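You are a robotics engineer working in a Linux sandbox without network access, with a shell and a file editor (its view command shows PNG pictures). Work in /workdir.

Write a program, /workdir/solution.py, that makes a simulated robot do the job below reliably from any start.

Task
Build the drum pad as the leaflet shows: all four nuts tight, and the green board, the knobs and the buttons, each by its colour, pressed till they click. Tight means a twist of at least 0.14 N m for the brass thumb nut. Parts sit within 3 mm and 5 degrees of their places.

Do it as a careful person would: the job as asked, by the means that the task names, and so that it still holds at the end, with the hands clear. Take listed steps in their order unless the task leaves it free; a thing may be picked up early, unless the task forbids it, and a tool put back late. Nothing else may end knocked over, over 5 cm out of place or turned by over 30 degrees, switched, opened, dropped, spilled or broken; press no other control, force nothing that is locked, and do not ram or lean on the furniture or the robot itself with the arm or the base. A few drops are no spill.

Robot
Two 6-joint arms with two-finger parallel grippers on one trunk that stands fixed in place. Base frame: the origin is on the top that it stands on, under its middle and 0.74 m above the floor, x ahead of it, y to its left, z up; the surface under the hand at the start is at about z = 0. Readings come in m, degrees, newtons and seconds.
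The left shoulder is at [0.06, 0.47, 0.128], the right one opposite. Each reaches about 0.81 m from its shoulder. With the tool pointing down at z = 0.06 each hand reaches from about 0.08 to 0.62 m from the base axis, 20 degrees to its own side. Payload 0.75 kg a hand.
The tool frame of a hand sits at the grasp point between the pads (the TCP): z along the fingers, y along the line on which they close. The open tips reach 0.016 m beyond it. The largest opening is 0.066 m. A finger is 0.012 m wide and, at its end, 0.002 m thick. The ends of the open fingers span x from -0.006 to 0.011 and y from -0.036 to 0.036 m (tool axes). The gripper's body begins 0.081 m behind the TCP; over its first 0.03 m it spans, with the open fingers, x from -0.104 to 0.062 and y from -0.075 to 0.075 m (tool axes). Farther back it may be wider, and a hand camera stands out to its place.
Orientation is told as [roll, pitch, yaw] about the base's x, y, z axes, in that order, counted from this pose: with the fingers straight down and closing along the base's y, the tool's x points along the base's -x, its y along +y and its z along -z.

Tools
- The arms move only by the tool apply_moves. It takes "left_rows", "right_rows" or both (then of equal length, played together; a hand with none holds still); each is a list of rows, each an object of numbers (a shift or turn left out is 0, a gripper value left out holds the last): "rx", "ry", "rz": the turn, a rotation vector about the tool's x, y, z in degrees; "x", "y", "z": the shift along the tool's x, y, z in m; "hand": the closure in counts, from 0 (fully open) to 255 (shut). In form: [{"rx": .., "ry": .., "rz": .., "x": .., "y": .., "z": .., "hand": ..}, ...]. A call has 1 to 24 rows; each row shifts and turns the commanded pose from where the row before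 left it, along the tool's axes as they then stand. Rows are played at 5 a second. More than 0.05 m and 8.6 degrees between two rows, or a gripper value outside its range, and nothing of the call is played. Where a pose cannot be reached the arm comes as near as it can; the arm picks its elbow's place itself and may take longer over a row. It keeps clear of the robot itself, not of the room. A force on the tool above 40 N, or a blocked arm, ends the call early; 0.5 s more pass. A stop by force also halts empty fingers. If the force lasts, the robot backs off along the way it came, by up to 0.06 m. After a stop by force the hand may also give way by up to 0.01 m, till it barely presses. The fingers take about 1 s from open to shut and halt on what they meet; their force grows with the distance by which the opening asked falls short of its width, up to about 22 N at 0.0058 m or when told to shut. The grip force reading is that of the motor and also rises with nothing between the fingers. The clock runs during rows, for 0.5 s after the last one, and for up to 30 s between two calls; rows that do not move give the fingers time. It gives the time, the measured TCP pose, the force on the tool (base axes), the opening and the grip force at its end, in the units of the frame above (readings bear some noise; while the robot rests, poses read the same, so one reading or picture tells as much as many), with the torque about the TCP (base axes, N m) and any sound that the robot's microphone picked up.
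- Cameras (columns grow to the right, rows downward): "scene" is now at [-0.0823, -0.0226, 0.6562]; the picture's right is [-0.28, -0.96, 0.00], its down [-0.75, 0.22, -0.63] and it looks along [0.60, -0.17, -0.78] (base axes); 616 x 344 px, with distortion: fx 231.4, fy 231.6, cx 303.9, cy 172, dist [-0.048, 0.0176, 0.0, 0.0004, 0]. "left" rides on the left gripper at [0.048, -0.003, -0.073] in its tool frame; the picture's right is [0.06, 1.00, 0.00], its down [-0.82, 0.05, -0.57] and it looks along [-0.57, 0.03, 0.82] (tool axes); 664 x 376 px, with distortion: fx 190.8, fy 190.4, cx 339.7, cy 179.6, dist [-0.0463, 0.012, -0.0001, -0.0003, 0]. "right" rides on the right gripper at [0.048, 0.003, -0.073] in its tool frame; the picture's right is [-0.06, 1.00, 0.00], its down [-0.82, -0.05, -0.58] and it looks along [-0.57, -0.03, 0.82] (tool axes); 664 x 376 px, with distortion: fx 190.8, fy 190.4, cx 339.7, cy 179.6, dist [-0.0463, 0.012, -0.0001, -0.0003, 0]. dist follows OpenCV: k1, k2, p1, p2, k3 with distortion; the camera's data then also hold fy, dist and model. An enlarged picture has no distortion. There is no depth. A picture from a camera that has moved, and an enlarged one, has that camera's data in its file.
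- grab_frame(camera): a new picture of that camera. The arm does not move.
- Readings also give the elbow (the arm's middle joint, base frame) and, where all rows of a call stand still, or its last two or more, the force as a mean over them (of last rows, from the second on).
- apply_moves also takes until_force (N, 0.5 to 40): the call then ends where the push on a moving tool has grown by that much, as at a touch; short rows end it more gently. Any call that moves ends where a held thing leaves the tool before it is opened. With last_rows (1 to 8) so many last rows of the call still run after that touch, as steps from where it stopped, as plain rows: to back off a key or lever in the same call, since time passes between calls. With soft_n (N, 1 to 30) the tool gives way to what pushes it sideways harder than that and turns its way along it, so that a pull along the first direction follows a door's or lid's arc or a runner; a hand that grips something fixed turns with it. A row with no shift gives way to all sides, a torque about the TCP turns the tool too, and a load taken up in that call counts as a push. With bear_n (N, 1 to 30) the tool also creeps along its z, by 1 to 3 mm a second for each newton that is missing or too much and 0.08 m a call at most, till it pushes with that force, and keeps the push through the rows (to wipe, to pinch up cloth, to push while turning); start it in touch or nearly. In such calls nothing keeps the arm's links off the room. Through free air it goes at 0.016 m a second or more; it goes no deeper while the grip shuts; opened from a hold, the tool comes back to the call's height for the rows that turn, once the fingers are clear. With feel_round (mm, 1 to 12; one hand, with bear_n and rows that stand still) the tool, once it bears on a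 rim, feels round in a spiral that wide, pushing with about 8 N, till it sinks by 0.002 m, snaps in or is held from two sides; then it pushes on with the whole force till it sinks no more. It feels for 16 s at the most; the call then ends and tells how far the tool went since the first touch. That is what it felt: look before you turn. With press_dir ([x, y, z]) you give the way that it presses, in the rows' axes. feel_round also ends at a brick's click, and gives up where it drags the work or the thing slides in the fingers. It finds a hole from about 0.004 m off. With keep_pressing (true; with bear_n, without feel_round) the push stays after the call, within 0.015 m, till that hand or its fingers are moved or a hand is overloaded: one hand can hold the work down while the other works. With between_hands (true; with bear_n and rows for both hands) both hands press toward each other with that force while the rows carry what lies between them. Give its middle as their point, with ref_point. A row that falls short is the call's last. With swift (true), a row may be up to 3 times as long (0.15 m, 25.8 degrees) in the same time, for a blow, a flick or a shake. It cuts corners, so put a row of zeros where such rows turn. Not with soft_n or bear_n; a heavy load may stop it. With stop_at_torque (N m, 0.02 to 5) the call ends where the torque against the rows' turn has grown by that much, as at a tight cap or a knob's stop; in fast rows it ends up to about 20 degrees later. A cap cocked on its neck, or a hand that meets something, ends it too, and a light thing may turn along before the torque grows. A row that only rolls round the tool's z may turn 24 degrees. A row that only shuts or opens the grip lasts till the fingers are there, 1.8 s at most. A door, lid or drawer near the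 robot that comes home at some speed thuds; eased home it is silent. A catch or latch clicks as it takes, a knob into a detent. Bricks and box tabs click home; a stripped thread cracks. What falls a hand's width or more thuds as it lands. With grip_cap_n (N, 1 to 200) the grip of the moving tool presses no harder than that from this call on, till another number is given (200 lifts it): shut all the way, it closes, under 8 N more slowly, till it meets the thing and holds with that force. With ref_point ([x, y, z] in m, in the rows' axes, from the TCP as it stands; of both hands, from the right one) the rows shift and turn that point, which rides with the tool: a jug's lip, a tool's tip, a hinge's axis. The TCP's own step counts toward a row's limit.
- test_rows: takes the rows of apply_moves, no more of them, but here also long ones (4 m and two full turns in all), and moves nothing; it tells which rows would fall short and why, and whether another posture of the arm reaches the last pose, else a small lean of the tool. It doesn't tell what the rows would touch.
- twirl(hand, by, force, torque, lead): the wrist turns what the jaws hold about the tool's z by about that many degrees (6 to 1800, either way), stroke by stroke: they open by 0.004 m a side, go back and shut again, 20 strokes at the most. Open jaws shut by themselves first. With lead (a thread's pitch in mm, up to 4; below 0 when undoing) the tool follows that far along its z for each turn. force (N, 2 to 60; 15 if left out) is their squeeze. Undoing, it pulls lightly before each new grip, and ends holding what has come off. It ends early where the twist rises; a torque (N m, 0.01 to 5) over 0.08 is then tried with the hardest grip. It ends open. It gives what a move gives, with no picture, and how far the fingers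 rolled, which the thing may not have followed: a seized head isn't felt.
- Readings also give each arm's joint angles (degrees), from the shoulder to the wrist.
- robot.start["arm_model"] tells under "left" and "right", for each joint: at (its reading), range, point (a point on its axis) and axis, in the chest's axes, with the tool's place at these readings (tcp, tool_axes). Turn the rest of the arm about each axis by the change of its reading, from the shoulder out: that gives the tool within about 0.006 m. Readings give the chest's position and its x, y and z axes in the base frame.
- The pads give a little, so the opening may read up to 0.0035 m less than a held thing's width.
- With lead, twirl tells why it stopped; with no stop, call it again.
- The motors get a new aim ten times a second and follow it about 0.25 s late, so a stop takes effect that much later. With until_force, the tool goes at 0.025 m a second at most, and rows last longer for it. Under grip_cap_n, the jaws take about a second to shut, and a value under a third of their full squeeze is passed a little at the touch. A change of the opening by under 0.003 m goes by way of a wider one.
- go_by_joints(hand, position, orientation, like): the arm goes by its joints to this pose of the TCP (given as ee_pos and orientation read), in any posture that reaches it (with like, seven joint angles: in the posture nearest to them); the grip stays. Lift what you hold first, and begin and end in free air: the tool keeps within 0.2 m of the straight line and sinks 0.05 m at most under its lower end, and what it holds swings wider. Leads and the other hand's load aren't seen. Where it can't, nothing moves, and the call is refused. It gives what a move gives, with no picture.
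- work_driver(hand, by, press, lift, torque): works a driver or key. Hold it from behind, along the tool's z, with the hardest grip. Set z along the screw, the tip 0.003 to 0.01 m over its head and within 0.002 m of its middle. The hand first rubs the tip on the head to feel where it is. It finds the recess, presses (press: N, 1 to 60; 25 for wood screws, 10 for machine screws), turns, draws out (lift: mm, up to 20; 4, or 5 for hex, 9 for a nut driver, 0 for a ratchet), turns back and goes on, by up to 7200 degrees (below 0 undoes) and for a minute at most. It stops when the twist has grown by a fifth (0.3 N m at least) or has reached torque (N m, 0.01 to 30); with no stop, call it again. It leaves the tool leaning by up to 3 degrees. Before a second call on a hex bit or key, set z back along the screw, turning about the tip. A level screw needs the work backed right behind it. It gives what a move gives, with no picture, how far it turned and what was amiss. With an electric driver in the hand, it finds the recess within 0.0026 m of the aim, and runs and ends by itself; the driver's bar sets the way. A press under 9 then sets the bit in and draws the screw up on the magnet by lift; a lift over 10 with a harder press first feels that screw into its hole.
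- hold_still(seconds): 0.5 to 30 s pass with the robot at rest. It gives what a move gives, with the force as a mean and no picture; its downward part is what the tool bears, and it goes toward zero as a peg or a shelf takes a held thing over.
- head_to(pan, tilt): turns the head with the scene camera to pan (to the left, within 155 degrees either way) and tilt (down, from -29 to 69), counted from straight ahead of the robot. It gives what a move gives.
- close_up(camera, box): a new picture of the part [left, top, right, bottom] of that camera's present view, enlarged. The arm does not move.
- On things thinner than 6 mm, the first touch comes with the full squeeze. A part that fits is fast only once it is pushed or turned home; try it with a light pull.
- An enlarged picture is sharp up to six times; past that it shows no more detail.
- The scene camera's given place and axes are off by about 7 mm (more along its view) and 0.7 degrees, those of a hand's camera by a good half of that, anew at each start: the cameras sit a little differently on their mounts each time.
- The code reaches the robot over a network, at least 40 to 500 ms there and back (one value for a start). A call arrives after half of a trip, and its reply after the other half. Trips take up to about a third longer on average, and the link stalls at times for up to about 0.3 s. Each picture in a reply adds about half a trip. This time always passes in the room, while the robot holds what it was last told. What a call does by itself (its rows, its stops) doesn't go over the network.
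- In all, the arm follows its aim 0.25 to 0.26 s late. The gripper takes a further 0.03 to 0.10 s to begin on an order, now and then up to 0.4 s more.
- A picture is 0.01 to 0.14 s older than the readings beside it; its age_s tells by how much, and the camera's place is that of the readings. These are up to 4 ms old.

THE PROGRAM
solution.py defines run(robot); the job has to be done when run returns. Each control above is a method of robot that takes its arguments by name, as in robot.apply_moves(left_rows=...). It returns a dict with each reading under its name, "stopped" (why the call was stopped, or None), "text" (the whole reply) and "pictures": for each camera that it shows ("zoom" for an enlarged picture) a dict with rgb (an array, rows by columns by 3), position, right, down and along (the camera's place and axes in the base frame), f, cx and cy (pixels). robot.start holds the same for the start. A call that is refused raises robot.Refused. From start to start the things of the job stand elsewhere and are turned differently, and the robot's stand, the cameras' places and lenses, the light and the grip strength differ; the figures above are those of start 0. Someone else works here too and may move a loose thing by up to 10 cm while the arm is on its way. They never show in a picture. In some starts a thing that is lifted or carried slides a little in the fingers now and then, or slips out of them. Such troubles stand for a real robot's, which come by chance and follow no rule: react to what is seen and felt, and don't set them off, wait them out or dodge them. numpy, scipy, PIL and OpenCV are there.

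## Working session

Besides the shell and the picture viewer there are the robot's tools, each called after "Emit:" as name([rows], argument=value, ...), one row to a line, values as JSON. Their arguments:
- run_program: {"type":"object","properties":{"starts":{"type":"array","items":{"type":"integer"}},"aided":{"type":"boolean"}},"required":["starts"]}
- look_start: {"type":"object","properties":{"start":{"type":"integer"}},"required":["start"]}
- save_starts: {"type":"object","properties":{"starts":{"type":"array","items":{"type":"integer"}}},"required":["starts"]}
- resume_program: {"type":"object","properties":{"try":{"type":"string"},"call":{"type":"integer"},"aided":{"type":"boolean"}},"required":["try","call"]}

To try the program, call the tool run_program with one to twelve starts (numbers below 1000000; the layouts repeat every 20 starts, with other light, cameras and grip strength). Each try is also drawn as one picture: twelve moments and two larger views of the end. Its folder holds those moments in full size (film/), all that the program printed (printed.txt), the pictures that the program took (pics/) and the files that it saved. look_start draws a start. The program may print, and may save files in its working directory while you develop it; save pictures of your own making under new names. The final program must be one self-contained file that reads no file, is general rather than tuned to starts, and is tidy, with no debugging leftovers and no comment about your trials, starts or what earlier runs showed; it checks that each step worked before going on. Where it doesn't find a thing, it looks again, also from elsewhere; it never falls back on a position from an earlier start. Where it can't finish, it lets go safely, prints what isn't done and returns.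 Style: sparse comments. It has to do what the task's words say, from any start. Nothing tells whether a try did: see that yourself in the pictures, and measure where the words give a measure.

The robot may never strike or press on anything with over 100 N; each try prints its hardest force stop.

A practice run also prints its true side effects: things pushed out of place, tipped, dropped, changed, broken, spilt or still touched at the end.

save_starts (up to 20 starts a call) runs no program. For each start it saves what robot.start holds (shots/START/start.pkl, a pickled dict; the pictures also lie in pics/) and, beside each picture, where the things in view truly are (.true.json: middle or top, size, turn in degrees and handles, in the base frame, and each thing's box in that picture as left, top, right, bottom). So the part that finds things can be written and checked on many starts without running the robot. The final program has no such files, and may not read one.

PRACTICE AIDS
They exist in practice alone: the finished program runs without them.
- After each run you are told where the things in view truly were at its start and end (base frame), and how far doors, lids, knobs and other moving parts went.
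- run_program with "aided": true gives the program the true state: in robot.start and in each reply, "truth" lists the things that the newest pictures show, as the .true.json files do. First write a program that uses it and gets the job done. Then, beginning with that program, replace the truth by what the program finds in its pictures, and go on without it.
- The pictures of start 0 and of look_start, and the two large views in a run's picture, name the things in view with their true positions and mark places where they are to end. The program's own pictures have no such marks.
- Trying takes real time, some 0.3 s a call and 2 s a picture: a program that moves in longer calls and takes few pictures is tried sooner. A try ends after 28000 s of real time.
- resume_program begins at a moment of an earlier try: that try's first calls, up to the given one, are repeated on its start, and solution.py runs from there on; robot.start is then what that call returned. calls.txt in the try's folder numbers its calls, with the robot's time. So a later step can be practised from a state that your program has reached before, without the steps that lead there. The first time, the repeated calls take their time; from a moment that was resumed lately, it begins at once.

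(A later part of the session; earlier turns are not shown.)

View /workdir/tmp/a.png

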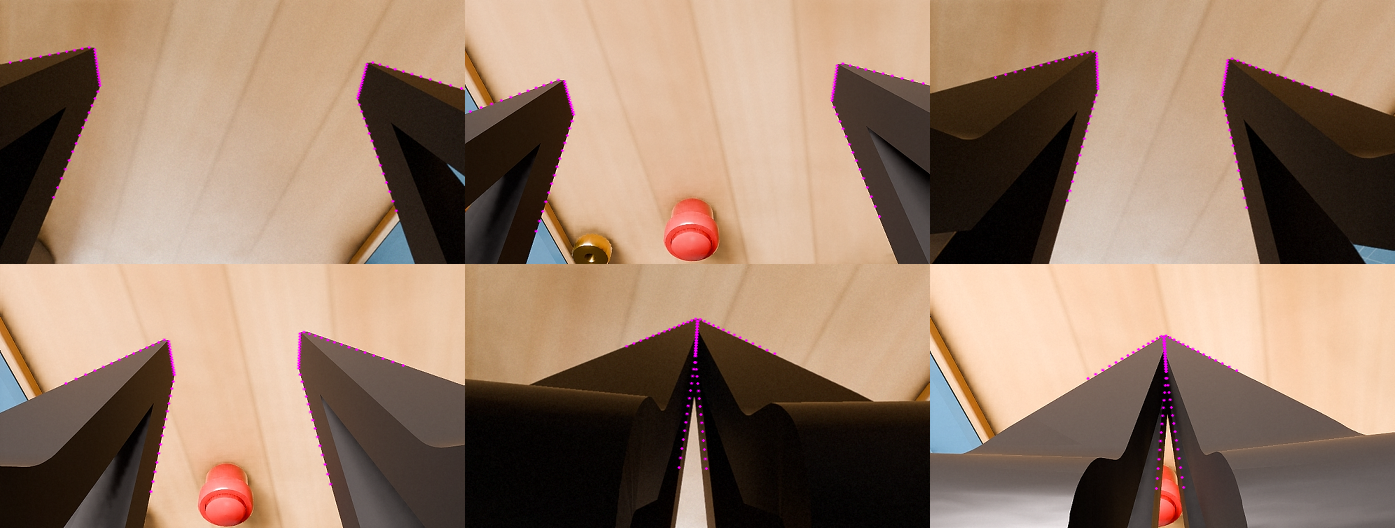

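```bash
cd /workdir; ls -la . src tmp runs; cat src/a_geom.py
```

```text
.:
total 48
drwxr-xr-x  9 agent agent 4096 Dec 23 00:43 .
drwxr-xr-x 22 root  root  4096 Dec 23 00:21 ..
drwxr-xr-x  2 agent agent 4096 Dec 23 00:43 __pycache__
-rw-r--r--  1 agent agent 2844 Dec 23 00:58 dev.py
-rw-r--r--  1 agent agent  595 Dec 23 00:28 mont.py
drwxr-xr-x  2 agent agent 4096 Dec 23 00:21 pics
drwxr-xr-x 13 agent agent 4096 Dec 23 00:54 runs
drwxr-xr-x 22 agent agent 4096 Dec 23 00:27 shots
-rw-r--r--  1 agent agent 2455 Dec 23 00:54 solution.py
drwxr-xr-x  2 agent agent 4096 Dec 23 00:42 src
drwxr-xr-x  3 agent agent 4096 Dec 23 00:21 start0
drwxr-xr-x  3 agent agent 4096 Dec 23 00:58 tmp

runs:
total 52
drwxr-xr-x 13 agent agent 4096 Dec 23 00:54 .
drwxr-xr-x  9 agent agent 4096 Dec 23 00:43 ..
drwxr-xr-x  4 agent agent 4096 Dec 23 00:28 002_start0
drwxr-xr-x  4 agent agent 4096 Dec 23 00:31 003_start0
drwxr-xr-x  4 agent agent 4096 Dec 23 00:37 004_start1
drwxr-xr-x  4 agent agent 4096 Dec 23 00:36 004_start17
drwxr-xr-x  4 agent agent 4096 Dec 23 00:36 004_start18
drwxr-xr-x  4 agent agent 4096 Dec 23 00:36 004_start6
drwxr-xr-x  4 agent agent 4096 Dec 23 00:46 005_start19
drwxr-xr-x  4 agent agent 4096 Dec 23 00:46 005_start20
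drwxr-xr-x  4 agent agent 4096 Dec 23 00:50 005_start21
drwxr-xr-x  4 agent agent 4096 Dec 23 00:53 006_start18
drwxr-xr-x  4 agent agent 4096 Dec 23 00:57 007_start18

src:
total 32
drwxr-xr-x 2 agent agent 4096 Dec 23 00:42 .
drwxr-xr-x 9 agent agent 4096 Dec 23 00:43 ..
-rw-r--r-- 1 agent agent 5369 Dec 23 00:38 a_geom.py
-rw-r--r-- 1 agent agent 9756 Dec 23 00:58 b_edges.py
-rw-r--r-- 1 agent agent 2407 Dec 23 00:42 c_kin.py

tmp:
total 4208
drwxr-xr-x 3 agent agent    4096 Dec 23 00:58 .
drwxr-xr-x 9 agent agent    4096 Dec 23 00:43 ..
-rw-r--r-- 1 agent agent    1210 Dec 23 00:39 D.json
drwxr-xr-x 2 agent agent    4096 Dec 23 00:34 __pycache__
-rw-r--r-- 1 agent agent  995750 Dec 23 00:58 a.png
-rw-r--r-- 1 agent agent     845 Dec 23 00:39 an.py
-rw-r--r-- 1 agent agent     433 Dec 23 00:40 an2.py
-rw-r--r-- 1 agent agent    1513 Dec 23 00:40 an3.py
-rw-r--r-- 1 agent agent     616 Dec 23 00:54 an4.py
-rw-r--r-- 1 agent agent  105442 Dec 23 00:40 arm.pkl
-rw-r--r-- 1 agent agent 3142921 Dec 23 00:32 b.png
-rw-r--r-- 1 agent agent    2272 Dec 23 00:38 ba.py
-rw-r--r-- 1 agent agent    1505 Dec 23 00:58 fing.py
-rw-r--r-- 1 agent agent    1239 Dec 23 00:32 kin.py
-rw-r--r-- 1 agent agent     787 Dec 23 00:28 l.py
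-rw-r--r-- 1 agent agent    3066 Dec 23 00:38 model.py
-rw-r--r-- 1 agent agent     308 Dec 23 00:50 v.py
"""Builds the finger drum pad with two soft arms, guided by the hand cameras.

The arms' readings are off by millimetres and degrees, so every picture is fitted to an edge
model of the kit. That gives the hand's true pose, and it trains a model of the arm's error.
Poses are 4 x 4 matrices in the kit's frame: the origin is on the bench under the case's
middle, x points to the case's back, y to its left.
"""
import cv2
import numpy as np
from scipy import ndimage
from scipy.spatial.transform import Rotation

cv2.setNumThreads(1)
MM = 1e-3
DEG = np.pi / 180
EX, EY, EZ = np.eye(3)
DOWN = np.diag([-1.0, 1.0, -1.0])


# ---------------------------------------------------------------- geometry

def unit(v):
    v = np.asarray(v, float)
    return v / np.maximum(np.linalg.norm(v, axis=-1, keepdims=True), 1e-12)


def norm(v):
    return float(np.linalg.norm(v))


def rot(v):
    return cv2.Rodrigues(np.asarray(v, float))[0]


def rotvec(R):
    s = 0.5 * np.array([R[2, 1] - R[1, 2], R[0, 2] - R[2, 0], R[1, 0] - R[0, 1]])
    c, n = 0.5 * (np.trace(R) - 1), norm(s)
    if c < -0.99:
        return Rotation.from_matrix(R).as_rotvec()
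    return s if n < 1e-9 else s * np.arctan2(n, c) / n


def frame(R=None, p=(0, 0, 0)):
    T = np.eye(4)
    if R is not None:
        T[:3, :3] = R
    T[:3, 3] = p
    return T


def inv(T):
    return frame(T[:3, :3].T, -T[:3, :3].T @ T[:3, 3])


def apply(T, X):
    return np.asarray(X, float) @ T[:3, :3].T + T[:3, 3]


def shifted(T, d):
    return frame(T[:3, :3], T[:3, 3] + d)


def nudged(T, d):
    """T shifted by d[:3] and turned about its own origin by d[3:], both in the outer axes."""
    return frame(rot(d[3:]) @ T[:3, :3], T[:3, 3] + d[:3])


def offset(A, B):
    """The d for which nudged(B, d) is A."""
    return np.r_[A[:3, 3] - B[:3, 3], rotvec(A[:3, :3] @ B[:3, :3].T)]


def square(R):
    U, _, V = np.linalg.svd(np.asarray(R, float))
    return U @ V


def angle_between(a, b):
    return float(np.arccos(np.clip(unit(a) @ unit(b), -1, 1)))


def aligning(a, b):
    """The least rotation that takes direction a to b."""
    axis = np.cross(unit(a), unit(b))
    if norm(axis) < 1e-6:
        axis = np.cross(a, EX if abs(unit(a)[0]) < 0.9 else EY)
    return rot(unit(axis) * angle_between(a, b))


def heading(a):
    return np.array([np.cos(a), np.sin(a), 0.0])


def pointing_down(yaw):
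    return rot(EZ * yaw) @ DOWN


def wrap(a, period=2 * np.pi):
    return (a + period / 2) % period - period / 2


def spread(shift, turn):
    """Information matrix of a pose known to so many mm and degrees (numbers or triples)."""
    s = np.r_[np.broadcast_to(shift, 3) * MM, np.broadcast_to(turn, 3) * DEG]
    return np.diag(1 / s ** 2)


# ---------------------------------------------------------------- pictures

class Picture:
    """One picture with its lens. told is the camera's pose as the robot reads it."""

    def __init__(self, data):
        self.rgb = np.ascontiguousarray(data["rgb"], np.uint8)
        self.h, self.w = self.rgb.shape[:2]
        self.f = np.array([data["f"], data.get("fy", data["f"])], float)
        self.c = np.array([data["cx"], data["cy"]], float)
        self.dist = np.array(data.get("dist", np.zeros(5)), float)
        self.told = frame(square(np.array([data["right"], data["down"], data["along"]]).T), data["position"])
        self.hidden = None
        self._lab = None

    @property
    def lab(self):
        if self._lab is None:
            lab = cv2.cvtColor(self.rgb.astype(np.float32) / 255, cv2.COLOR_RGB2Lab)
            self._lab = cv2.GaussianBlur(lab, (0, 0), 0.7)
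        return self._lab

    def bend(self, n):
        k1, k2, p1, p2, k3 = self.dist
        x, y = n[..., 0], n[..., 1]
        r2 = np.minimum(x * x + y * y, 6.0)
        g = 1 + r2 * (k1 + r2 * (k2 + r2 * k3))
        return np.stack([x * g + 2 * p1 * x * y + p2 * (r2 + 2 * x * x),
                         y * g + p1 * (r2 + 2 * y * y) + 2 * p2 * x * y], -1)

    def project(self, X):
        """Pixels of points given in the camera's frame."""
        n = X[..., :2] / np.maximum(X[..., 2:], 1e-3)
        return (self.bend(n) if self.dist.any() else n) * self.f + self.c

    def rays(self, uv):
        goal = (np.asarray(uv, float) - self.c) / self.f
        n = goal.copy()
        for _ in range(12 if self.dist.any() else 0):
            n += goal - self.bend(n)
        return np.concatenate([n, np.ones_like(n[..., :1])], -1)

    def on_level(self, cam, uv, z):
        d = self.rays(uv) @ cam[:3, :3].T
        return cam[:3, 3] + d * (z - cam[2, 3]) / np.minimum(d[..., 2:], -1e-3)

    def shows(self, uv, margin=2):
        u, v = uv[..., 0], uv[..., 1]
        ok = (u >= margin) & (v >= margin) & (u < self.w - 1 - margin) & (v < self.h - 1 - margin)
        if self.hidden is not None:
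            ok &= ~self.hidden[np.clip(v + 0.5, 0, self.h - 1).astype(int), np.clip(u + 0.5, 0, self.w - 1).astype(int)]
        return ok


def sample(image, uv):
    """Bilinear samples of an image at an array of pixel places."""
    flat = np.clip(uv.reshape(-1, 2), -9, 9999).astype(np.float32)
    n = len(flat)
    grid = np.resize(flat, (n // 4096 + 1, min(n, 4096), 2))
    out = cv2.remap(image, grid, None, cv2.INTER_LINEAR, borderMode=cv2.BORDER_REPLICATE)
    return out.reshape((-1,) + image.shape[2:])[:n].reshape(uv.shape[:-1] + image.shape[2:])
```

```bash
cd /workdir; cat src/b_edges.py src/c_kin.py; cat dev.py; cat mont.py
```

```text
# ---------------------------------------------------------------- fitting edge models

ANY = (0, 0, 0)
LIGHTER, DARKER = (1, 0, 0), (-1, 0, 0)


class Edges:
    """Points on a body's edges, each between a flat face and a wall.

    tone is the way that the colour (in Lab) differs inside the body's outline from outside.
    A crease is used whenever its face shows, any other point only where it forms the outline.
    """

    def __init__(self, table=None, blocks=()):
        self.table = np.zeros((0, 17)) if table is None else table
        self.blocks = list(blocks)

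    def __add__(self, other):
        return Edges(np.vstack([self.table, other.table]), self.blocks + other.blocks)

    @staticmethod
    def of(points, tangent, face, wall, tone, crease=False, weight=1.0):
        n = len(points)
        columns = [np.broadcast_to(np.asarray(c, float), (n, 3)) for c in (points, tangent, face, wall, unit(tone))]
        return Edges(np.hstack(columns + [np.tile([float(crease), weight], (n, 1))]))

    def at(self, T):
        table = self.table.copy()
        table[:, :3] = apply(T, table[:, :3])
        for k in (3, 6, 9):
            table[:, k:k + 3] = table[:, k:k + 3] @ T[:3, :3].T
        return Edges(table, [(T @ B, half) for B, half in self.blocks])

    def seen_from(self, eye):
        """Rows of place, tangent, inward direction, tone and weight for the points in sight."""
        t = self.table
        view = unit(eye - t[:, :3])
        face, wall = (view * t[:, 6:9]).sum(1), (view * t[:, 9:12]).sum(1)
        keep = ((face > 0.05) & ((wall < 0.03) | (t[:, 15] > 0))) | ((face < 0.03) & (wall > 0.03))
        inward = -np.where((face > 0.05)[:, None], t[:, 9:12], t[:, 6:9] + t[:, 9:12])
        rows = np.hstack([t[:, :6], inward, t[:, 12:15], t[:, 16:]])[keep]
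        return rows[~behind(self.blocks, rows[:, :3], eye)]


def behind(blocks, X, eye):
    """Which points have one of the boxes or drums between them and the eye."""
    hit = np.zeros(len(X), bool)
    for B, half in blocks:
        a = (X - B[:3, 3]) @ B[:3, :3]
        d = (eye - B[:3, 3]) @ B[:3, :3] - a + 1e-9
        if len(half) == 3:
            t0, t1 = (-half - a) / d, (half - a) / d
        else:
            dd = (d[:, :2] ** 2).sum(1)
            nearest = -(a[:, :2] * d[:, :2]).sum(1) / dd
            chord = np.sqrt(np.maximum(nearest ** 2 - ((a[:, :2] ** 2).sum(1) - half[0] ** 2) / dd, 0))
            t0 = np.stack([nearest - chord, (-half[1] - a[:, 2]) / d[:, 2]], 1)
            t1 = np.stack([nearest + chord, (half[1] - a[:, 2]) / d[:, 2]], 1)
        hit |= np.minimum(np.maximum(t0, t1).min(1), 1) > np.maximum(np.minimum(t0, t1).max(1), 0)
    return hit


def block(x, y, half, z0, z1):
    """A box, or with one half size a drum, that hides what is behind it. The builders take mm."""
    return Edges(blocks=[(frame(None, np.array([x, y, (z0 + z1) / 2]) * MM),
                          (np.r_[half, (z1 - z0) / 2] - 0.15) * MM)])


def line(a, b, face, wall, tone, step=3.0, trim=1.5, **kind):
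    a, b = np.array(a, float), np.array(b, float)
    along = unit(b - a)
    points = np.linspace(a + trim * along, b - trim * along, max(2, round(norm(b - a) / step)))
    return Edges.of(points * MM, along, face, wall, tone, **kind)


def oblong(x, y, hx, hy, z, tone, up=1, out=1, **kind):
    edges = Edges()
    for s in (1, -1):
        edges += line((x + s * hx, y - hy, z), (x + s * hx, y + hy, z), up * EZ, out * s * EX, tone, **kind)
        edges += line((x - hx, y + s * hy, z), (x + hx, y + s * hy, z), up * EZ, out * s * EY, tone, **kind)
    return edges


def ring(x, y, r, z, tone, up=1, out=1, n=28, **kind):
    a = np.arange(n) * 2 * np.pi / n
    radial = np.stack([np.cos(a), np.sin(a), 0 * a], 1)
    return Edges.of((radial * r + [x, y, z]) * MM, np.cross(EZ, radial), up * EZ, out * radial, tone, **kind)


def flank(x, y, r0, z0, r1, z1, tone, levels=4, n=48, **kind):
    """The sides of a drum or cone; only those on the outline are ever used."""
    a = np.repeat(np.arange(n) * 2 * np.pi / n, levels)
    t = np.tile((np.arange(levels) + 0.7) / (levels + 0.4), n)[:, None]
    before, radial, after = (np.stack([np.cos(a + d), np.sin(a + d), 0 * a], 1) for d in (-np.pi / n, 0, np.pi / n))
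    points = radial * (r0 + t * (r1 - r0)) + EZ * (z0 + t * (z1 - z0)) + [x, y, 0]
    faces = [unit(side * (z1 - z0) + EZ * (r0 - r1)) for side in (before, after)]
    return Edges.of(points * MM, unit(radial * (r1 - r0) + EZ * (z1 - z0)), *faces, tone, **kind)


def traced(pic, shape, T):
    """A shape at pose T in the camera's frame: its points, their pixels and inward normals, tones, weights."""
    rows = shape.seen_from(inv(T)[:3, 3])
    X = apply(T, rows[:, :3])
    uv = pic.project(X)
    keep = (X[:, 2] > 0.02) & (np.abs(X[:, :2]).max(1) < 2.3 * X[:, 2]) & pic.shows(uv)
    rows, X, uv = rows[keep], X[keep], uv[keep]
    slope = np.stack([(pic.project(X + 1e-5 * e) - uv) / 1e-5 for e in np.eye(3)], -1)
    along = unit(np.einsum("nij,nj->ni", slope, rows[:, 3:6] @ T[:3, :3].T))
    normal = along[:, ::-1] * [1, -1]
    inward = np.einsum("nij,nj->ni", slope, rows[:, 6:9] @ T[:3, :3].T)
    normal *= np.where((normal * inward).sum(1) < 0, -1, 1)[:, None]
    return X, uv, normal, np.einsum("ni,nij->nj", normal, slope), rows[:, 9:12], rows[:, 12]


def edge_strength(pic, uv, normal, tone, steps, blur=1.0):
    """The colour step across each point's edge, at the given distances along its normal."""
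    along = normal[:, ::-1] * [1, -1]
    at = uv[:, None] + normal[:, None] * steps[None, :, None]
    side = np.array([-1.0, 0, 1.0])[:, None, None, None] * blur * along[None, :, None]
    half = blur * normal[None, :, None]
    step = (sample(pic.lab, at + side + half) - sample(pic.lab, at + side - half)).mean(0)
    signed = np.einsum("nsc,nc->ns", step, tone)
    strength = np.where(tone.any(1)[:, None], signed, np.linalg.norm(step, axis=2))
    return np.maximum(strength, 0) * pic.shows(at, 1)


def nearest_edges(pic, uv, normal, tone, reach):
    """For each point the distance to the picture's best edge near it, and how distinct that is."""
    pitch = max(0.5, reach / 10)
    steps = np.arange(-np.ceil(reach / pitch) - 1, np.ceil(reach / pitch) + 2) * pitch
    g = edge_strength(pic, uv, normal, tone, steps, max(1.0, pitch * 0.7))
    mid = g[:, 1:-1]
    peak = (mid >= g[:, :-2]) & (mid > g[:, 2:]) & (mid > 1.5)
    merit = peak * np.sqrt(mid) * np.exp(-0.5 * (steps[1:-1] / (0.8 * reach)) ** 2)
    k, i = merit.argmax(1) + 1, np.arange(len(uv))
    a, b, c = g[i, k - 1], g[i, k], g[i, k + 1]
    distance = steps[k] + pitch * np.clip(0.5 * (a - c) / np.minimum(a - 2 * b + c, -1e-6), -0.5, 0.5)
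    return distance, (merit.max(1) > 0) * np.clip((b - 1.0) / 6.0, 0, 1)


class Fit:
    """A fitted pose, its information matrix, the share of the model's edges found, and their count."""

    def __init__(self, pose, info, share, count):
        self.pose, self.info, self.share, self.count = pose, info, share, count


def fit(views, shape, pose, prior, reaches, moving_camera=False, guess=None):
    """Fits a shape's pose in views, pairs of a picture and its camera's pose.

    With moving_camera the shape stands still, and pose is that of the tool that carries the cameras.
    prior is the information matrix of the given pose, guess another pose to begin from.
    """
    T = pose if guess is None else guess
    info, share, count = np.zeros((6, 6)), 0.0, 0.0
    for reach in reaches:
        J, r, w, weight, near = [], [], [], [], []
        for pic, cam in views:
            world = T @ cam if moving_camera else cam
            X, uv, normal, slope, tone, wt = traced(pic, shape, inv(world) if moving_camera else inv(cam) @ T)
            if len(X) == 0:
                continue
            scale = max(1.5, reach * pic.f[0] / views[0][0].f[0])
            distance, clear = nearest_edges(pic, uv, normal, tone, scale)
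            g = slope @ world[:3, :3].T * (-1 if moving_camera else 1)
            J.append(np.hstack([g, np.cross(apply(world, X) - T[:3, 3], g)]))
            r.append(distance), w.append(clear * wt), weight.append(wt), near.append(np.full(len(X), scale))
        if sum(map(len, r)) < 6:
            return Fit(T, np.zeros((6, 6)), 0.0, 0.0)
        J, r, w, weight, near = map(np.concatenate, (J, r, w, weight, near))
        d, away = np.zeros(6), offset(T, pose)
        for narrow in (1.0, 0.6, 0.4, 0.35):
            k = w / (1 + ((r - J @ d) / (narrow * near)) ** 2) ** 2 / (0.6 * near) ** 2
            info = J.T @ (J * k[:, None])
            d = np.linalg.solve(info + prior, J.T @ (k * r) - prior @ away)
        T = nudged(T, d)
        count = float((w * np.exp(-0.5 * ((r - J @ d) / (0.5 * near)) ** 2)).sum())
        share = count / weight.sum()
    return Fit(T, info, share, count)


def likely_views(pic, shape, cams, count):
    """Of many camera poses close to the first, the indices of those that best explain the blurred picture."""
    X, _, normal, _, tone, _ = traced(pic, shape, inv(cams[0]))
    if len(X) < 10:
        return [0]
    some = slice(None, None, len(X) // 220 + 1)
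    X, normal, tone = apply(cams[0], X[some]), normal[some], tone[some]
    soft = cv2.GaussianBlur(pic.lab, (0, 0), 3.0)
    slopes = [cv2.Sobel(soft, cv2.CV_32F, *d) / 8 for d in ((1, 0), (0, 1))]
    scores = []
    for batch in np.array_split(np.array(cams), len(cams) // 300 + 1):
        uv = pic.project((X[None] - batch[:, None, :3, 3]) @ batch[:, :3, :3])
        step = sum(sample(s, uv) * normal[None, :, k, None] for k, s in enumerate(slopes))
        scores.append((np.tanh((step * tone).sum(2) / 1.2) * pic.shows(uv)).sum(1))
    return list(np.argsort(-np.concatenate(scores))[:count])


# ---------------------------------------------------------------- an arm's kinematics

def turn_z(a):
    c, s = np.cos(a), np.sin(a)
    return np.array([[c, -s, 0], [s, c, 0], [0, 0, 1]])


def turn_y(a):
    c, s = np.cos(a), np.sin(a)
    return np.array([[c, 0, s], [0, 1, 0], [-s, 0, c]])


class Linkage:
    """Angles are waist, shoulder from upright, elbow from straight, forearm roll, wrist pitch, tool roll."""

    LOW = np.array([-170, -80, 9, -100, -95, -168]) * DEG
    HIGH = np.array([170, 78, 155, 100, 123, 168]) * DEG

    def __init__(self, start, side):
        model = start["arm_model"][side]
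        chest = frame(np.array(start["chest axes"]).T, start["chest position"])
        points = apply(chest, model["point"])
        self.shoulder, elbow, wrist = points[1], points[3], points[5]
        self.upper, self.fore = norm(elbow - self.shoulder), norm(wrist - elbow)
        self.first_pose = chest @ frame(square(np.array(model["tool_axes"]).T), model["tcp"])
        self.hand = -apply(inv(self.first_pose), wrist)

    def chain(self, q):
        R1 = turn_z(q[0])
        elbow = self.shoulder + self.upper * (R1 @ turn_y(q[1]))[:, 2]
        R3 = R1 @ turn_y(q[1] + q[2])
        wrist = elbow + self.fore * R3[:, 2]
        R4 = R3 @ turn_z(q[3])
        R = R4 @ turn_y(q[4]) @ turn_z(q[5])
        axes = np.array([EZ, R1[:, 1], R1[:, 1], R3[:, 2], R4[:, 1], R[:, 2]])
        return frame(R, wrist + R @ self.hand), axes, np.array([self.shoulder, self.shoulder, elbow, wrist, wrist, wrist])

    def pose(self, q):
        return self.chain(q)[0]

    def jacobian(self, q, point=(0, 0, 0)):
        T, axes, origins = self.chain(q)
        return np.vstack([np.cross(axes, apply(T, point) - origins).T, axes.T])

    def angles(self, T):
        """The elbow-up angles for a tool pose; out of reach the elbow's is zero."""
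        w = apply(T, -self.hand) - self.shoulder
        a, b = self.upper, self.fore
        q3 = np.arccos(np.clip((w @ w - a * a - b * b) / (2 * a * b), -1, 1))
        q2 = np.arctan2(np.hypot(w[0], w[1]), w[2]) - np.arctan2(b * np.sin(q3), a + b * np.cos(q3))
        q1 = np.arctan2(w[1], w[0])
        M = (turn_z(q1) @ turn_y(q2 + q3)).T @ T[:3, :3]
        q4 = wrap(np.arctan2(M[1, 2], M[0, 2]), np.pi)
        M = turn_z(q4).T @ M
        return np.array([q1, q2, q3, q4, np.arctan2(M[0, 2], M[2, 2]), np.arctan2(M[1, 0], M[1, 1])])
import glob,json,pickle,sys,os
from PIL import Image
from mont import mont
for _f in sorted(glob.glob('/workdir/src/*.py')): exec(compile(open(_f).read(),_f,'exec'))
np.set_printoptions(precision=2,suppress=True,linewidth=200)
def loadpic(base):
    d=json.load(open(base+'.json'));d['rgb']=np.array(Image.open(base+'.png').convert('RGB'));return Picture(d)
def rect(P,cam,z,x0,x1,y0,y1,s=5,grid=10):
    xs=np.arange(x1,x0,-1/s);ys=np.arange(y1,y0,-1/s)
    X=np.stack(list(np.meshgrid(xs,ys,indexing='ij'))+[np.full((len(xs),len(ys)),z)],-1)*MM
    im=sample(P.rgb,P.project(apply(inv(cam),X))).copy()
    im=(255*(im/255.)**.7).astype(np.uint8)
    for x in range(int(np.ceil(x0/grid))*grid,int(x1),grid):
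        for y in range(int(np.ceil(y0/grid))*grid,int(y1),grid):
            cv2.circle(im,(int((y1-y)*s),int((x1-x)*s)),1,(255,0,255) if x and y else (0,255,0),-1)
        cv2.putText(im,str(x),(0,int((x1-x)*s)+4),0,.4,(255,255,0),1)
    for y in range(int(np.ceil(y0/grid))*grid,int(y1),grid): cv2.putText(im,str(y),(int((y1-y)*s)-10,10),0,.35,(255,255,0),1)
    return Image.fromarray(im)
def draw(pic,shape,T,s=2,im=None,col=(255,0,255)):
    im=cv2.resize(pic.rgb,None,fx=s,fy=s,interpolation=cv2.INTER_CUBIC) if im is None else np.array(im)
    X,uv,n,_,_,_=traced(pic,shape,T)
    for p in uv: cv2.circle(im,tuple(int(round(v*16)) for v in (p+.5)*s-.5),12,col,-1,cv2.LINE_AA,4)
    return Image.fromarray(im)
def label(im,t):
    a=np.array(im);cv2.putText(a,t,(4,16),0,.55,(0,0,0),3);cv2.putText(a,t,(4,16),0,.55,(255,255,0),1);return Image.fromarray(a)
def tune(build,x,sig,reaches,verbose=True):
    """build(x)-> list of (pic, shape in camera frame with fixed topology); x dict."""
    keys=list(sig);x0=np.array([x[k] for k in keys],float);S=np.array([sig[k] for k in keys],float)
    for reach in reaches:
        base=build(x);G=[]
        for pic,sh in base:
            s2=Edges(sh.table.copy(),sh.blocks);s2.table[:,16]=np.arange(len(sh.table))
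            X,uv,n,sl,tone,idx=traced(pic,s2,np.eye(4));idx=idx.astype(int)
            r,w=nearest_edges(pic,uv,n,tone,reach) if len(idx) else (np.zeros(0),)*2
            G.append((idx,sl,r,w*sh.table[idx,16]/(1+(r/(.4*reach))**2)**2))
        J=[]
        for k in keys:
            y=dict(x);y[k]+=1e-4
            J.append(np.concatenate([((b.table[g[0],:3]-a.table[g[0],:3])*g[1]).sum(1)/1e-4 for (_,a),(_,b),g in zip(base,build(y),G)]))
        J=np.array(J).T;r=np.concatenate([g[2] for g in G]);w=np.concatenate([g[3] for g in G])/(.4*reach)**2
        cur=np.array([x[k] for k in keys])
        d=np.linalg.solve(J.T@(J*w[:,None])+np.diag(1/S**2),J.T@(w*r)-(cur-x0)/S**2)
        for k,v in zip(keys,d):x[k]+=v
    if verbose:print('rms',round(np.sqrt((w*r*r).sum()/w.sum()),2),'in',round(float((w*(.4*reach)**2).mean()),2))
    return x
U6=np.r_[[MM]*3,[DEG]*3]
import sys
from PIL import Image
def mont(files,out,cols=2,scale=1.0):
    ims=[Image.open(f).convert('RGB') if isinstance(f,str) else f for f in files]
    w=max(i.width for i in ims);h=max(i.height for i in ims)
    w=int(w*scale);h=int(h*scale)
    rows=(len(ims)+cols-1)//cols
    M=Image.new('RGB',(w*cols,h*rows))
    for k,i in enumerate(ims):
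        if scale!=1: i=i.resize((int(i.width*scale),int(i.height*scale)),Image.LANCZOS)
        M.paste(i,((k%cols)*w,(k//cols)*h))
    M.save(out)
if __name__=='__main__':
    mont(sys.argv[4:],sys.argv[1],int(sys.argv[2]),float(sys.argv[3]))
```

```bash
cd /workdir; cat tmp/model.py tmp/ba.py tmp/fing.py; cat tmp/D.json; cat solution.py
```

```text
import sys;sys.path.insert(0,'/workdir')
from dev import *
D=dict(top=53.,wall=9.,blk=16.,ringx=-32.,ringy=38.,ringo=22.7,ringi=20.7,ringz=22.,frx=-32.,fry=-38.,frhx=15.5,frhy=26.5,frt=2.,frz=22.,supx=37.,supy=55.,suphx=13.,suphy=4.,supz=23.,
 studx=66.,study=86.,studr=3.1,shx=37.,shy=52.,shr=4.,b0=-4.,b1=-46.,by=44.,br=11.5,pth=3.,dx=32.,dhx=11.,dhy=25.,dz=16.,plz=21.,ply=232.,plx=0.,
 matx0=-175.,matx1=175.,maty0=-340.,maty1=340.,matz=9.2,phx=80.,phy=100.,chx=80.,chy=100.)
def case(D):
    d=type('D',(),D)
    e=oblong(0,0,d.chx,d.chy,d.top,(0,.6,1),step=4.01)+oblong(0,0,d.chx-d.wall,d.chy-d.wall,d.top,LIGHTER,out=-1,crease=True,trim=18,step=5.05)
    for s in(1,-1):
        e+=block(s*(d.chx-d.wall/2),0,d.wall/2,d.chy,9,d.top)+block(0,s*(d.chy-d.wall/2),d.chx,d.wall/2,9,d.top)
        e+=oblong(d.supx,s*d.supy,d.suphx,d.suphy,d.supz,LIGHTER)
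        for t in(1,-1):
            a,b=d.chx-d.wall,d.chy-d.wall
            e+=line((s*(a-d.blk),t*b,d.top),(s*(a-d.blk),t*(b-d.blk),d.top),EZ,-s*EX,LIGHTER,crease=True)+line((s*a,t*(b-d.blk),d.top),(s*(a-d.blk),t*(b-d.blk),d.top),EZ,-t*EY,LIGHTER,crease=True)
            e+=block(s*(a-d.blk/2),t*(b-d.blk/2),d.blk/2,d.blk/2,9,d.top)
    e+=ring(d.ringx,d.ringy,d.ringo,d.ringz,LIGHTER,n=48)+ring(d.ringx,d.ringy,d.ringi,d.ringz,LIGHTER,out=-1,n=48)
    e+=oblong(d.frx,d.fry,d.frhx,d.frhy,d.frz,LIGHTER)+oblong(d.frx,d.fry,d.frhx-d.frt,d.frhy-d.frt,d.frz,LIGHTER,out=-1)
    return e
def plate(D):
    d=type('D',(),D);e=Edges()
    for z,up in((d.pth,1),(0,-1)):
        e+=oblong(0,0,d.phx,d.phy,z,LIGHTER,up=up,trim=6,step=4.01)
        for s in(1,-1):
            e+=ring(d.shx,s*d.shy,d.shr,z,LIGHTER,up,-1,12)
            for t in(1,-1): e+=ring(s*d.studx,t*d.study,d.studr,z,LIGHTER,up,-1,12)
        for x in(d.b0,d.b1):
            for y in(-d.by,0,d.by): e+=ring(x,y,d.br,z,LIGHTER,up,-1)
    e+=oblong(d.dx,0,d.dhx,d.dhy,d.dz,DARKER)+oblong(d.dx,0,d.dhx,d.dhy,d.pth,DARKER,up=-1)+block(d.dx,0,d.dhx,d.dhy,d.pth,d.dz)
    return e
def mat(D):
    d=type('D',(),D);e=oblong((d.matx0+d.matx1)/2,(d.maty0+d.maty1)/2,(d.matx1-d.matx0)/2,(d.maty1-d.maty0)/2,d.matz,(0,-.3,-1),step=8.2,trim=10)
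    return e
def kit(D): return case(D)+plate(D).at(frame(None,np.array([D['plx'],D['ply'],D['plz']])*MM))+mat(D)
def fingermask(P):
    m=np.zeros((P.h,P.w),np.uint8)
    cv2.fillPoly(m,[np.array([[0,170],[150,165],[285,120],[290,170],[215,376],[0,376]]),np.array([[664,170],[520,170],[395,125],[390,170],[470,376],[664,376]])],1);P.hidden=m>0
def load(s,run='004'):
    L=pickle.load(open(f'/workdir/runs/{run}_start{s}/log.pkl','rb'))
    pl=[t for t in L[0][1]['truth'] if t['name']=='top plate'][0]['centre'];K=frame(None,[-pl[0],-pl[1]+.232,0])
    out=[];last=None
    for e in L:
        if e[0] in('go','gj'): last=e
        if e[0]=='pic':
            P=Picture(list(e[3]['pictures'].values())[0]);P.cam=e[1];P.box=e[2];P.T=K@P.told;P.last=last;P.K=K;P.start={k:v for k,v in L[0][1].items()};P.s=s
            if e[1]!='scene' and not e[2]: fingermask(P)
            out.append(P)
    return out
from model import *
def bundle(Ps,build,D,free,reaches,prior=lambda P:spread(20,5)):
    for reach in reaches:
        sh=build(D);dsh=[]
        for k in free:
            E=dict(D);E[k]+=1e-3;t=build(E).table;assert t.shape==sh.table.shape,k;dsh.append((t[:,:3]-sh.table[:,:3])/1e-3)
        dsh=np.array(dsh);H=np.eye(len(free))*.05;b=np.zeros(len(free));sh2=Edges(sh.table.copy(),sh.blocks);sh2.table[:,16]=np.arange(len(sh.table));rs=[]
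        for P in Ps:
            g=fit([(P,np.eye(4))],sh,P.F,prior(P),[reach,reach],True);P.F=g.pose;P.fit=g
            X,uv,n,sl,tone,idx=traced(P,sh2,inv(P.F));idx=idx.astype(int)
            r,w=nearest_edges(P,uv,n,tone,reach);G=sl@P.F[:3,:3].T
            Jc=-np.hstack([G,np.cross(apply(P.F,X)-P.F[:3,3],G)]);Jd=np.einsum('ni,kni->nk',G,dsh[:,idx])
            w=w/(1+(r/(.4*reach))**2)**2;rs.append((w*r*r).sum()/w.sum())
            A=Jc.T@(Jc*w[:,None])+prior(P);B=Jc.T@(Jd*w[:,None]);Ai=np.linalg.inv(A)
            H+=Jd.T@(Jd*w[:,None])-B.T@Ai@B;b+=Jd.T@(w*r)-B.T@Ai@(Jc.T@(w*r))
        d=np.linalg.solve(H,b)
        for k,v in zip(free,d):D[k]+=v*1.3
    print('rms',np.sqrt(np.mean(rs)),{k:round(float(D[k]),2) for k in free})
def wide(P,sh,T0,seed=0):
    rng=np.random.default_rng(seed)
    c=[T0]+[nudged(T0,rng.normal(size=6)*np.r_[[.009]*3,[2.6*DEG]*3]) for _ in range(4000)]
    fs=[fit([(P,np.eye(4))],sh,T0,spread(15,5),[10,7,5,3,2,1.5],True,c[i]) for i in likely_views(P,sh,c,6)]
    return max(fs,key=lambda f:f.count)
if __name__=='__main__':
    D.update(matx0=-172,matx1=162,maty0=-334,maty1=334,ringx=-30,ringy=40,frx=-30,fry=-39,supy=58,top=53.2)
    All=[]
    for s in(1,6,17,18):
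        Ps=load(s);sc=[P for P in Ps if P.cam=='scene' and P.box]
        f=fit([(P,P.T) for P in sc],kit(D),np.eye(4),spread(15,.7),[25,16,10,6,4,2,1.5])
        for P in sc:P.F=inv(f.pose)@P.T
        All+=[P for P in sc if len(traced(P,kit(D),inv(P.F))[0])>200]
        for P in Ps:
            if P.cam!='scene':
                g=wide(P,kit(D),P.T);P.F=g.pose;print(round(g.share,2),end=' ')
                if g.share>.42:All.append(P)
        print()
    free=[k for k in D if k not in('phx','phy','plz')]
    bundle(All,kit,D,free,[5,5,4,4,3,3,3,2,2,2,1.5,1.5,1.5,1.5])
    json.dump(D,open('D.json','w'))
import sys;sys.path.insert(0,'/workdir')
from dev import *
def fingers(x,width):
    e=Edges();t=np.linspace(.06,1,14)[:,None]
    for s in(1,-1):
        w=width*500*x['gain']+x['w0']
        for a,b,inw in(((x['xf'],s*(w+x['t']),16),(x['xf']+x['sx'],s*(w+x['t']+x['sy']),-14),(0,s,0)),((5,s*w,16),(-5,s*w,16),(0,0,1)),((-x['xf'],s*w,16),(-x['xf']+x['bx'],s*(w+x['by']),-14),(-1,0,0))):
            a,b=np.array(a),np.array(b);e+=Edges.of((a+t*(b-a))*MM,unit(b-a),unit([48,0,-89]),inw,DARKER,crease=True)
    return e
V=[];x=dict(gain=1,w0=0,xf=6,t=1.5,sx=6,sy=9,bx=0,by=0);sig=dict(w0=2,xf=1,t=1,sx=5,sy=5,bx=3,by=1)
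for s in(20,21,19):
    L=pickle.load(open(f'/workdir/runs/005_start{s}/log.pkl','rb'))
    for e in L[1:]:
        if e[0]=='go':r=e[2]
        if e[0]=='pic' and e[2]:
            h=e[1];m=inv(Linkage(L[0][1],h).first_pose)@Picture(L[0][1]['pictures'][h]).told
            V.append((Picture(e[3]['pictures']['zoom']),f'{s}{h}',m,r[h+'_gripper_width']))
            for i in range(6):x[f'{s}{h}{i}']=0;sig[f'{s}{h}{i}']=3 if i<3 else .25
print([v[3] for v in V])
def build(x):
    out=[]
    for P,k,m,w in V:
        f=fingers(x,w)
        if w<.01:f.table[np.tile(np.arange(42)>=14,2),16]=0
        out.append((P,f.at(inv(nudged(m,np.array([x[f'{k}{i}'] for i in range(6)])*U6)))))
    return out
tune(build,x,sig,[40,40,30,20,14,10,7,5,3,2,2,2,1.5,1.5])
print({k:round(float(v),2) for k,v in x.items()})
mont([draw(p,s,np.eye(4),.7) for p,s in build(x)[:6]],'/workdir/tmp/a.png',3)
{"top": 54.02291051550029, "wall": 9.391885042283926, "blk": 15.998741184866487, "ringx": -29.82298602058977, "ringy": 40.04795187953331, "ringo": 23.695637782416988, "ringi": 21.382379080769237, "ringz": 25.945092222186293, "frx": -29.85569519482711, "fry": -37.853902719609856, "frhx": 16.325219604167703, "frhy": 27.232677195544298, "frt": 2.1342129690573737, "frz": 26.84894882663798, "supx": 36.08612652129267, "supy": 57.98220037005238, "suphx": 13.184993479220559, "suphy": 4.186281700978142, "supz": 26.857051064644306, "studx": 64.977220588946, "study": 84.98763864839306, "studr": 3.1331055892943374, "shx": 36.158007887325695, "shy": 52.03272952671163, "shr": 4.221759070017328, "b0": -4.947263850739675, "b1": -46.94701151122927, "by": 44.02244350408731, "br": 11.988225979928114, "pth": 3.017963831109529, "dx": 30.016661520322444, "dhx": 10.461563684997072, "dhy": 25.44490118296458, "dz": 15.11857770229774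, "plz": 21.0, "ply": 232.18891582360172, "plx": 0.1649298642790187, "matx0": -166.19192838816602, "matx1": 166.80187907665015, "maty0": -336.6614396448575, "maty1": 336.58911934265166, "matz": 8.04406177301282, "phx": 80.0, "phy": 100.0, "chx": 79.60427184834666, "chy": 99.6568749781168}import sys,time;sys.path.insert(0,'/workdir')
from dev import *
def run(robot):
    log=[('start',robot.start)];H=('left','right')
    K={h:Linkage(robot.start,h) for h in H};cmd={};qc={}
    def eul(T):return Rotation.from_matrix(T[:3,:3]@DOWN).as_euler('xyz',degrees=True).tolist()
    def gj(h,q):
        T=K[h].pose(q);r=robot.go_by_joints(hand=h,position=T[:3,3].tolist(),orientation=eul(T));cmd[h]=T;qc[h]=q;log.append(('gj',dict(qc),r))
    def go(qs,n=1,tag='go',hand=None,rest=2):
        rows={}
        for h,q in qs.items():
            R=[]
            for i in range(1,n+1):
                T=K[h].pose(qc[h]+(q-qc[h])*i/n);S=inv(cmd[h])@T;cmd[h]=T
                R.append(dict(zip(('x','y','z','rx','ry','rz'),np.r_[S[:3,3],rotvec(S[:3,:3])/DEG].tolist())))
                if hand is not None:R[-1]['hand']=hand
            qc[h]=q;rows[h+'_rows']=R+[{'x':0}]*rest
        r=robot.apply_moves(**rows);r.pop('truth',0);log.append((tag,dict(qc),r))
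        if r['stopped']:print(r['stopped'])
        return r
    def pic(c,box=None):
        r=robot.grab_frame(camera=c) if box is None else robot.close_up(camera=c,box=box)
        log.append(('pic',c,box,r))
    def at(h,az,r,z,lean=0):
        az*=DEG*(1 if h=='right' else -1)
        p=K[h].shoulder+heading(az)*r;p[2]=z
        return K[h].angles(frame(turn_z(az)@turn_y(np.pi-lean*DEG),p))
    h='right';gj(h,at(h,20,.45,.2));q0=at(h,20,.53,.09);go({h:q0},6);t0=time.time()
    rng=np.random.default_rng(1);k=K[h];T0=k.pose(q0)
    def play(qs,tag,rest=1):
        R=[]
        for q in qs:
            T=k.pose(q);S=inv(cmd[h])@T;cmd[h]=T
            R.append(dict(zip(('x','y','z','rx','ry','rz'),np.r_[S[:3,3],rotvec(S[:3,:3])/DEG].tolist())))
        qc[h]=q;log.append((tag,dict(qc),robot.apply_moves(right_rows=R+[{'x':0}]*rest)))
    back=np.array([.8,1.9,1.2,0,0,.8])*DEG
    for tag,sr in(('a',0),('b',.3)):
        for i in range(12):
            q=k.angles(nudged(T0,rng.uniform(-1,1,6)*np.r_[.0015,.0015,0,[sr*DEG]*3]))
            play([q-back,q-back,q-back/2,q],tag)
    for i in range(10): play([q0-back,q0-back,q0-back/2,q0],'same')
    for i in range(12): play([k.angles(shifted(T0,[0,0,-.0015*i]))],'down')
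    for i in range(12): play([k.angles(shifted(T0,heading(110*DEG)*.0005*i))],'tang')
    for i in range(12): play([q0+np.eye(6)[4]*DEG*(i%2)],'j4')
    for i in range(12): play([q0+np.eye(6)[5]*DEG*3*(i%2)],'j5')
    pickle.dump(log,open('log.pkl','wb'))
```

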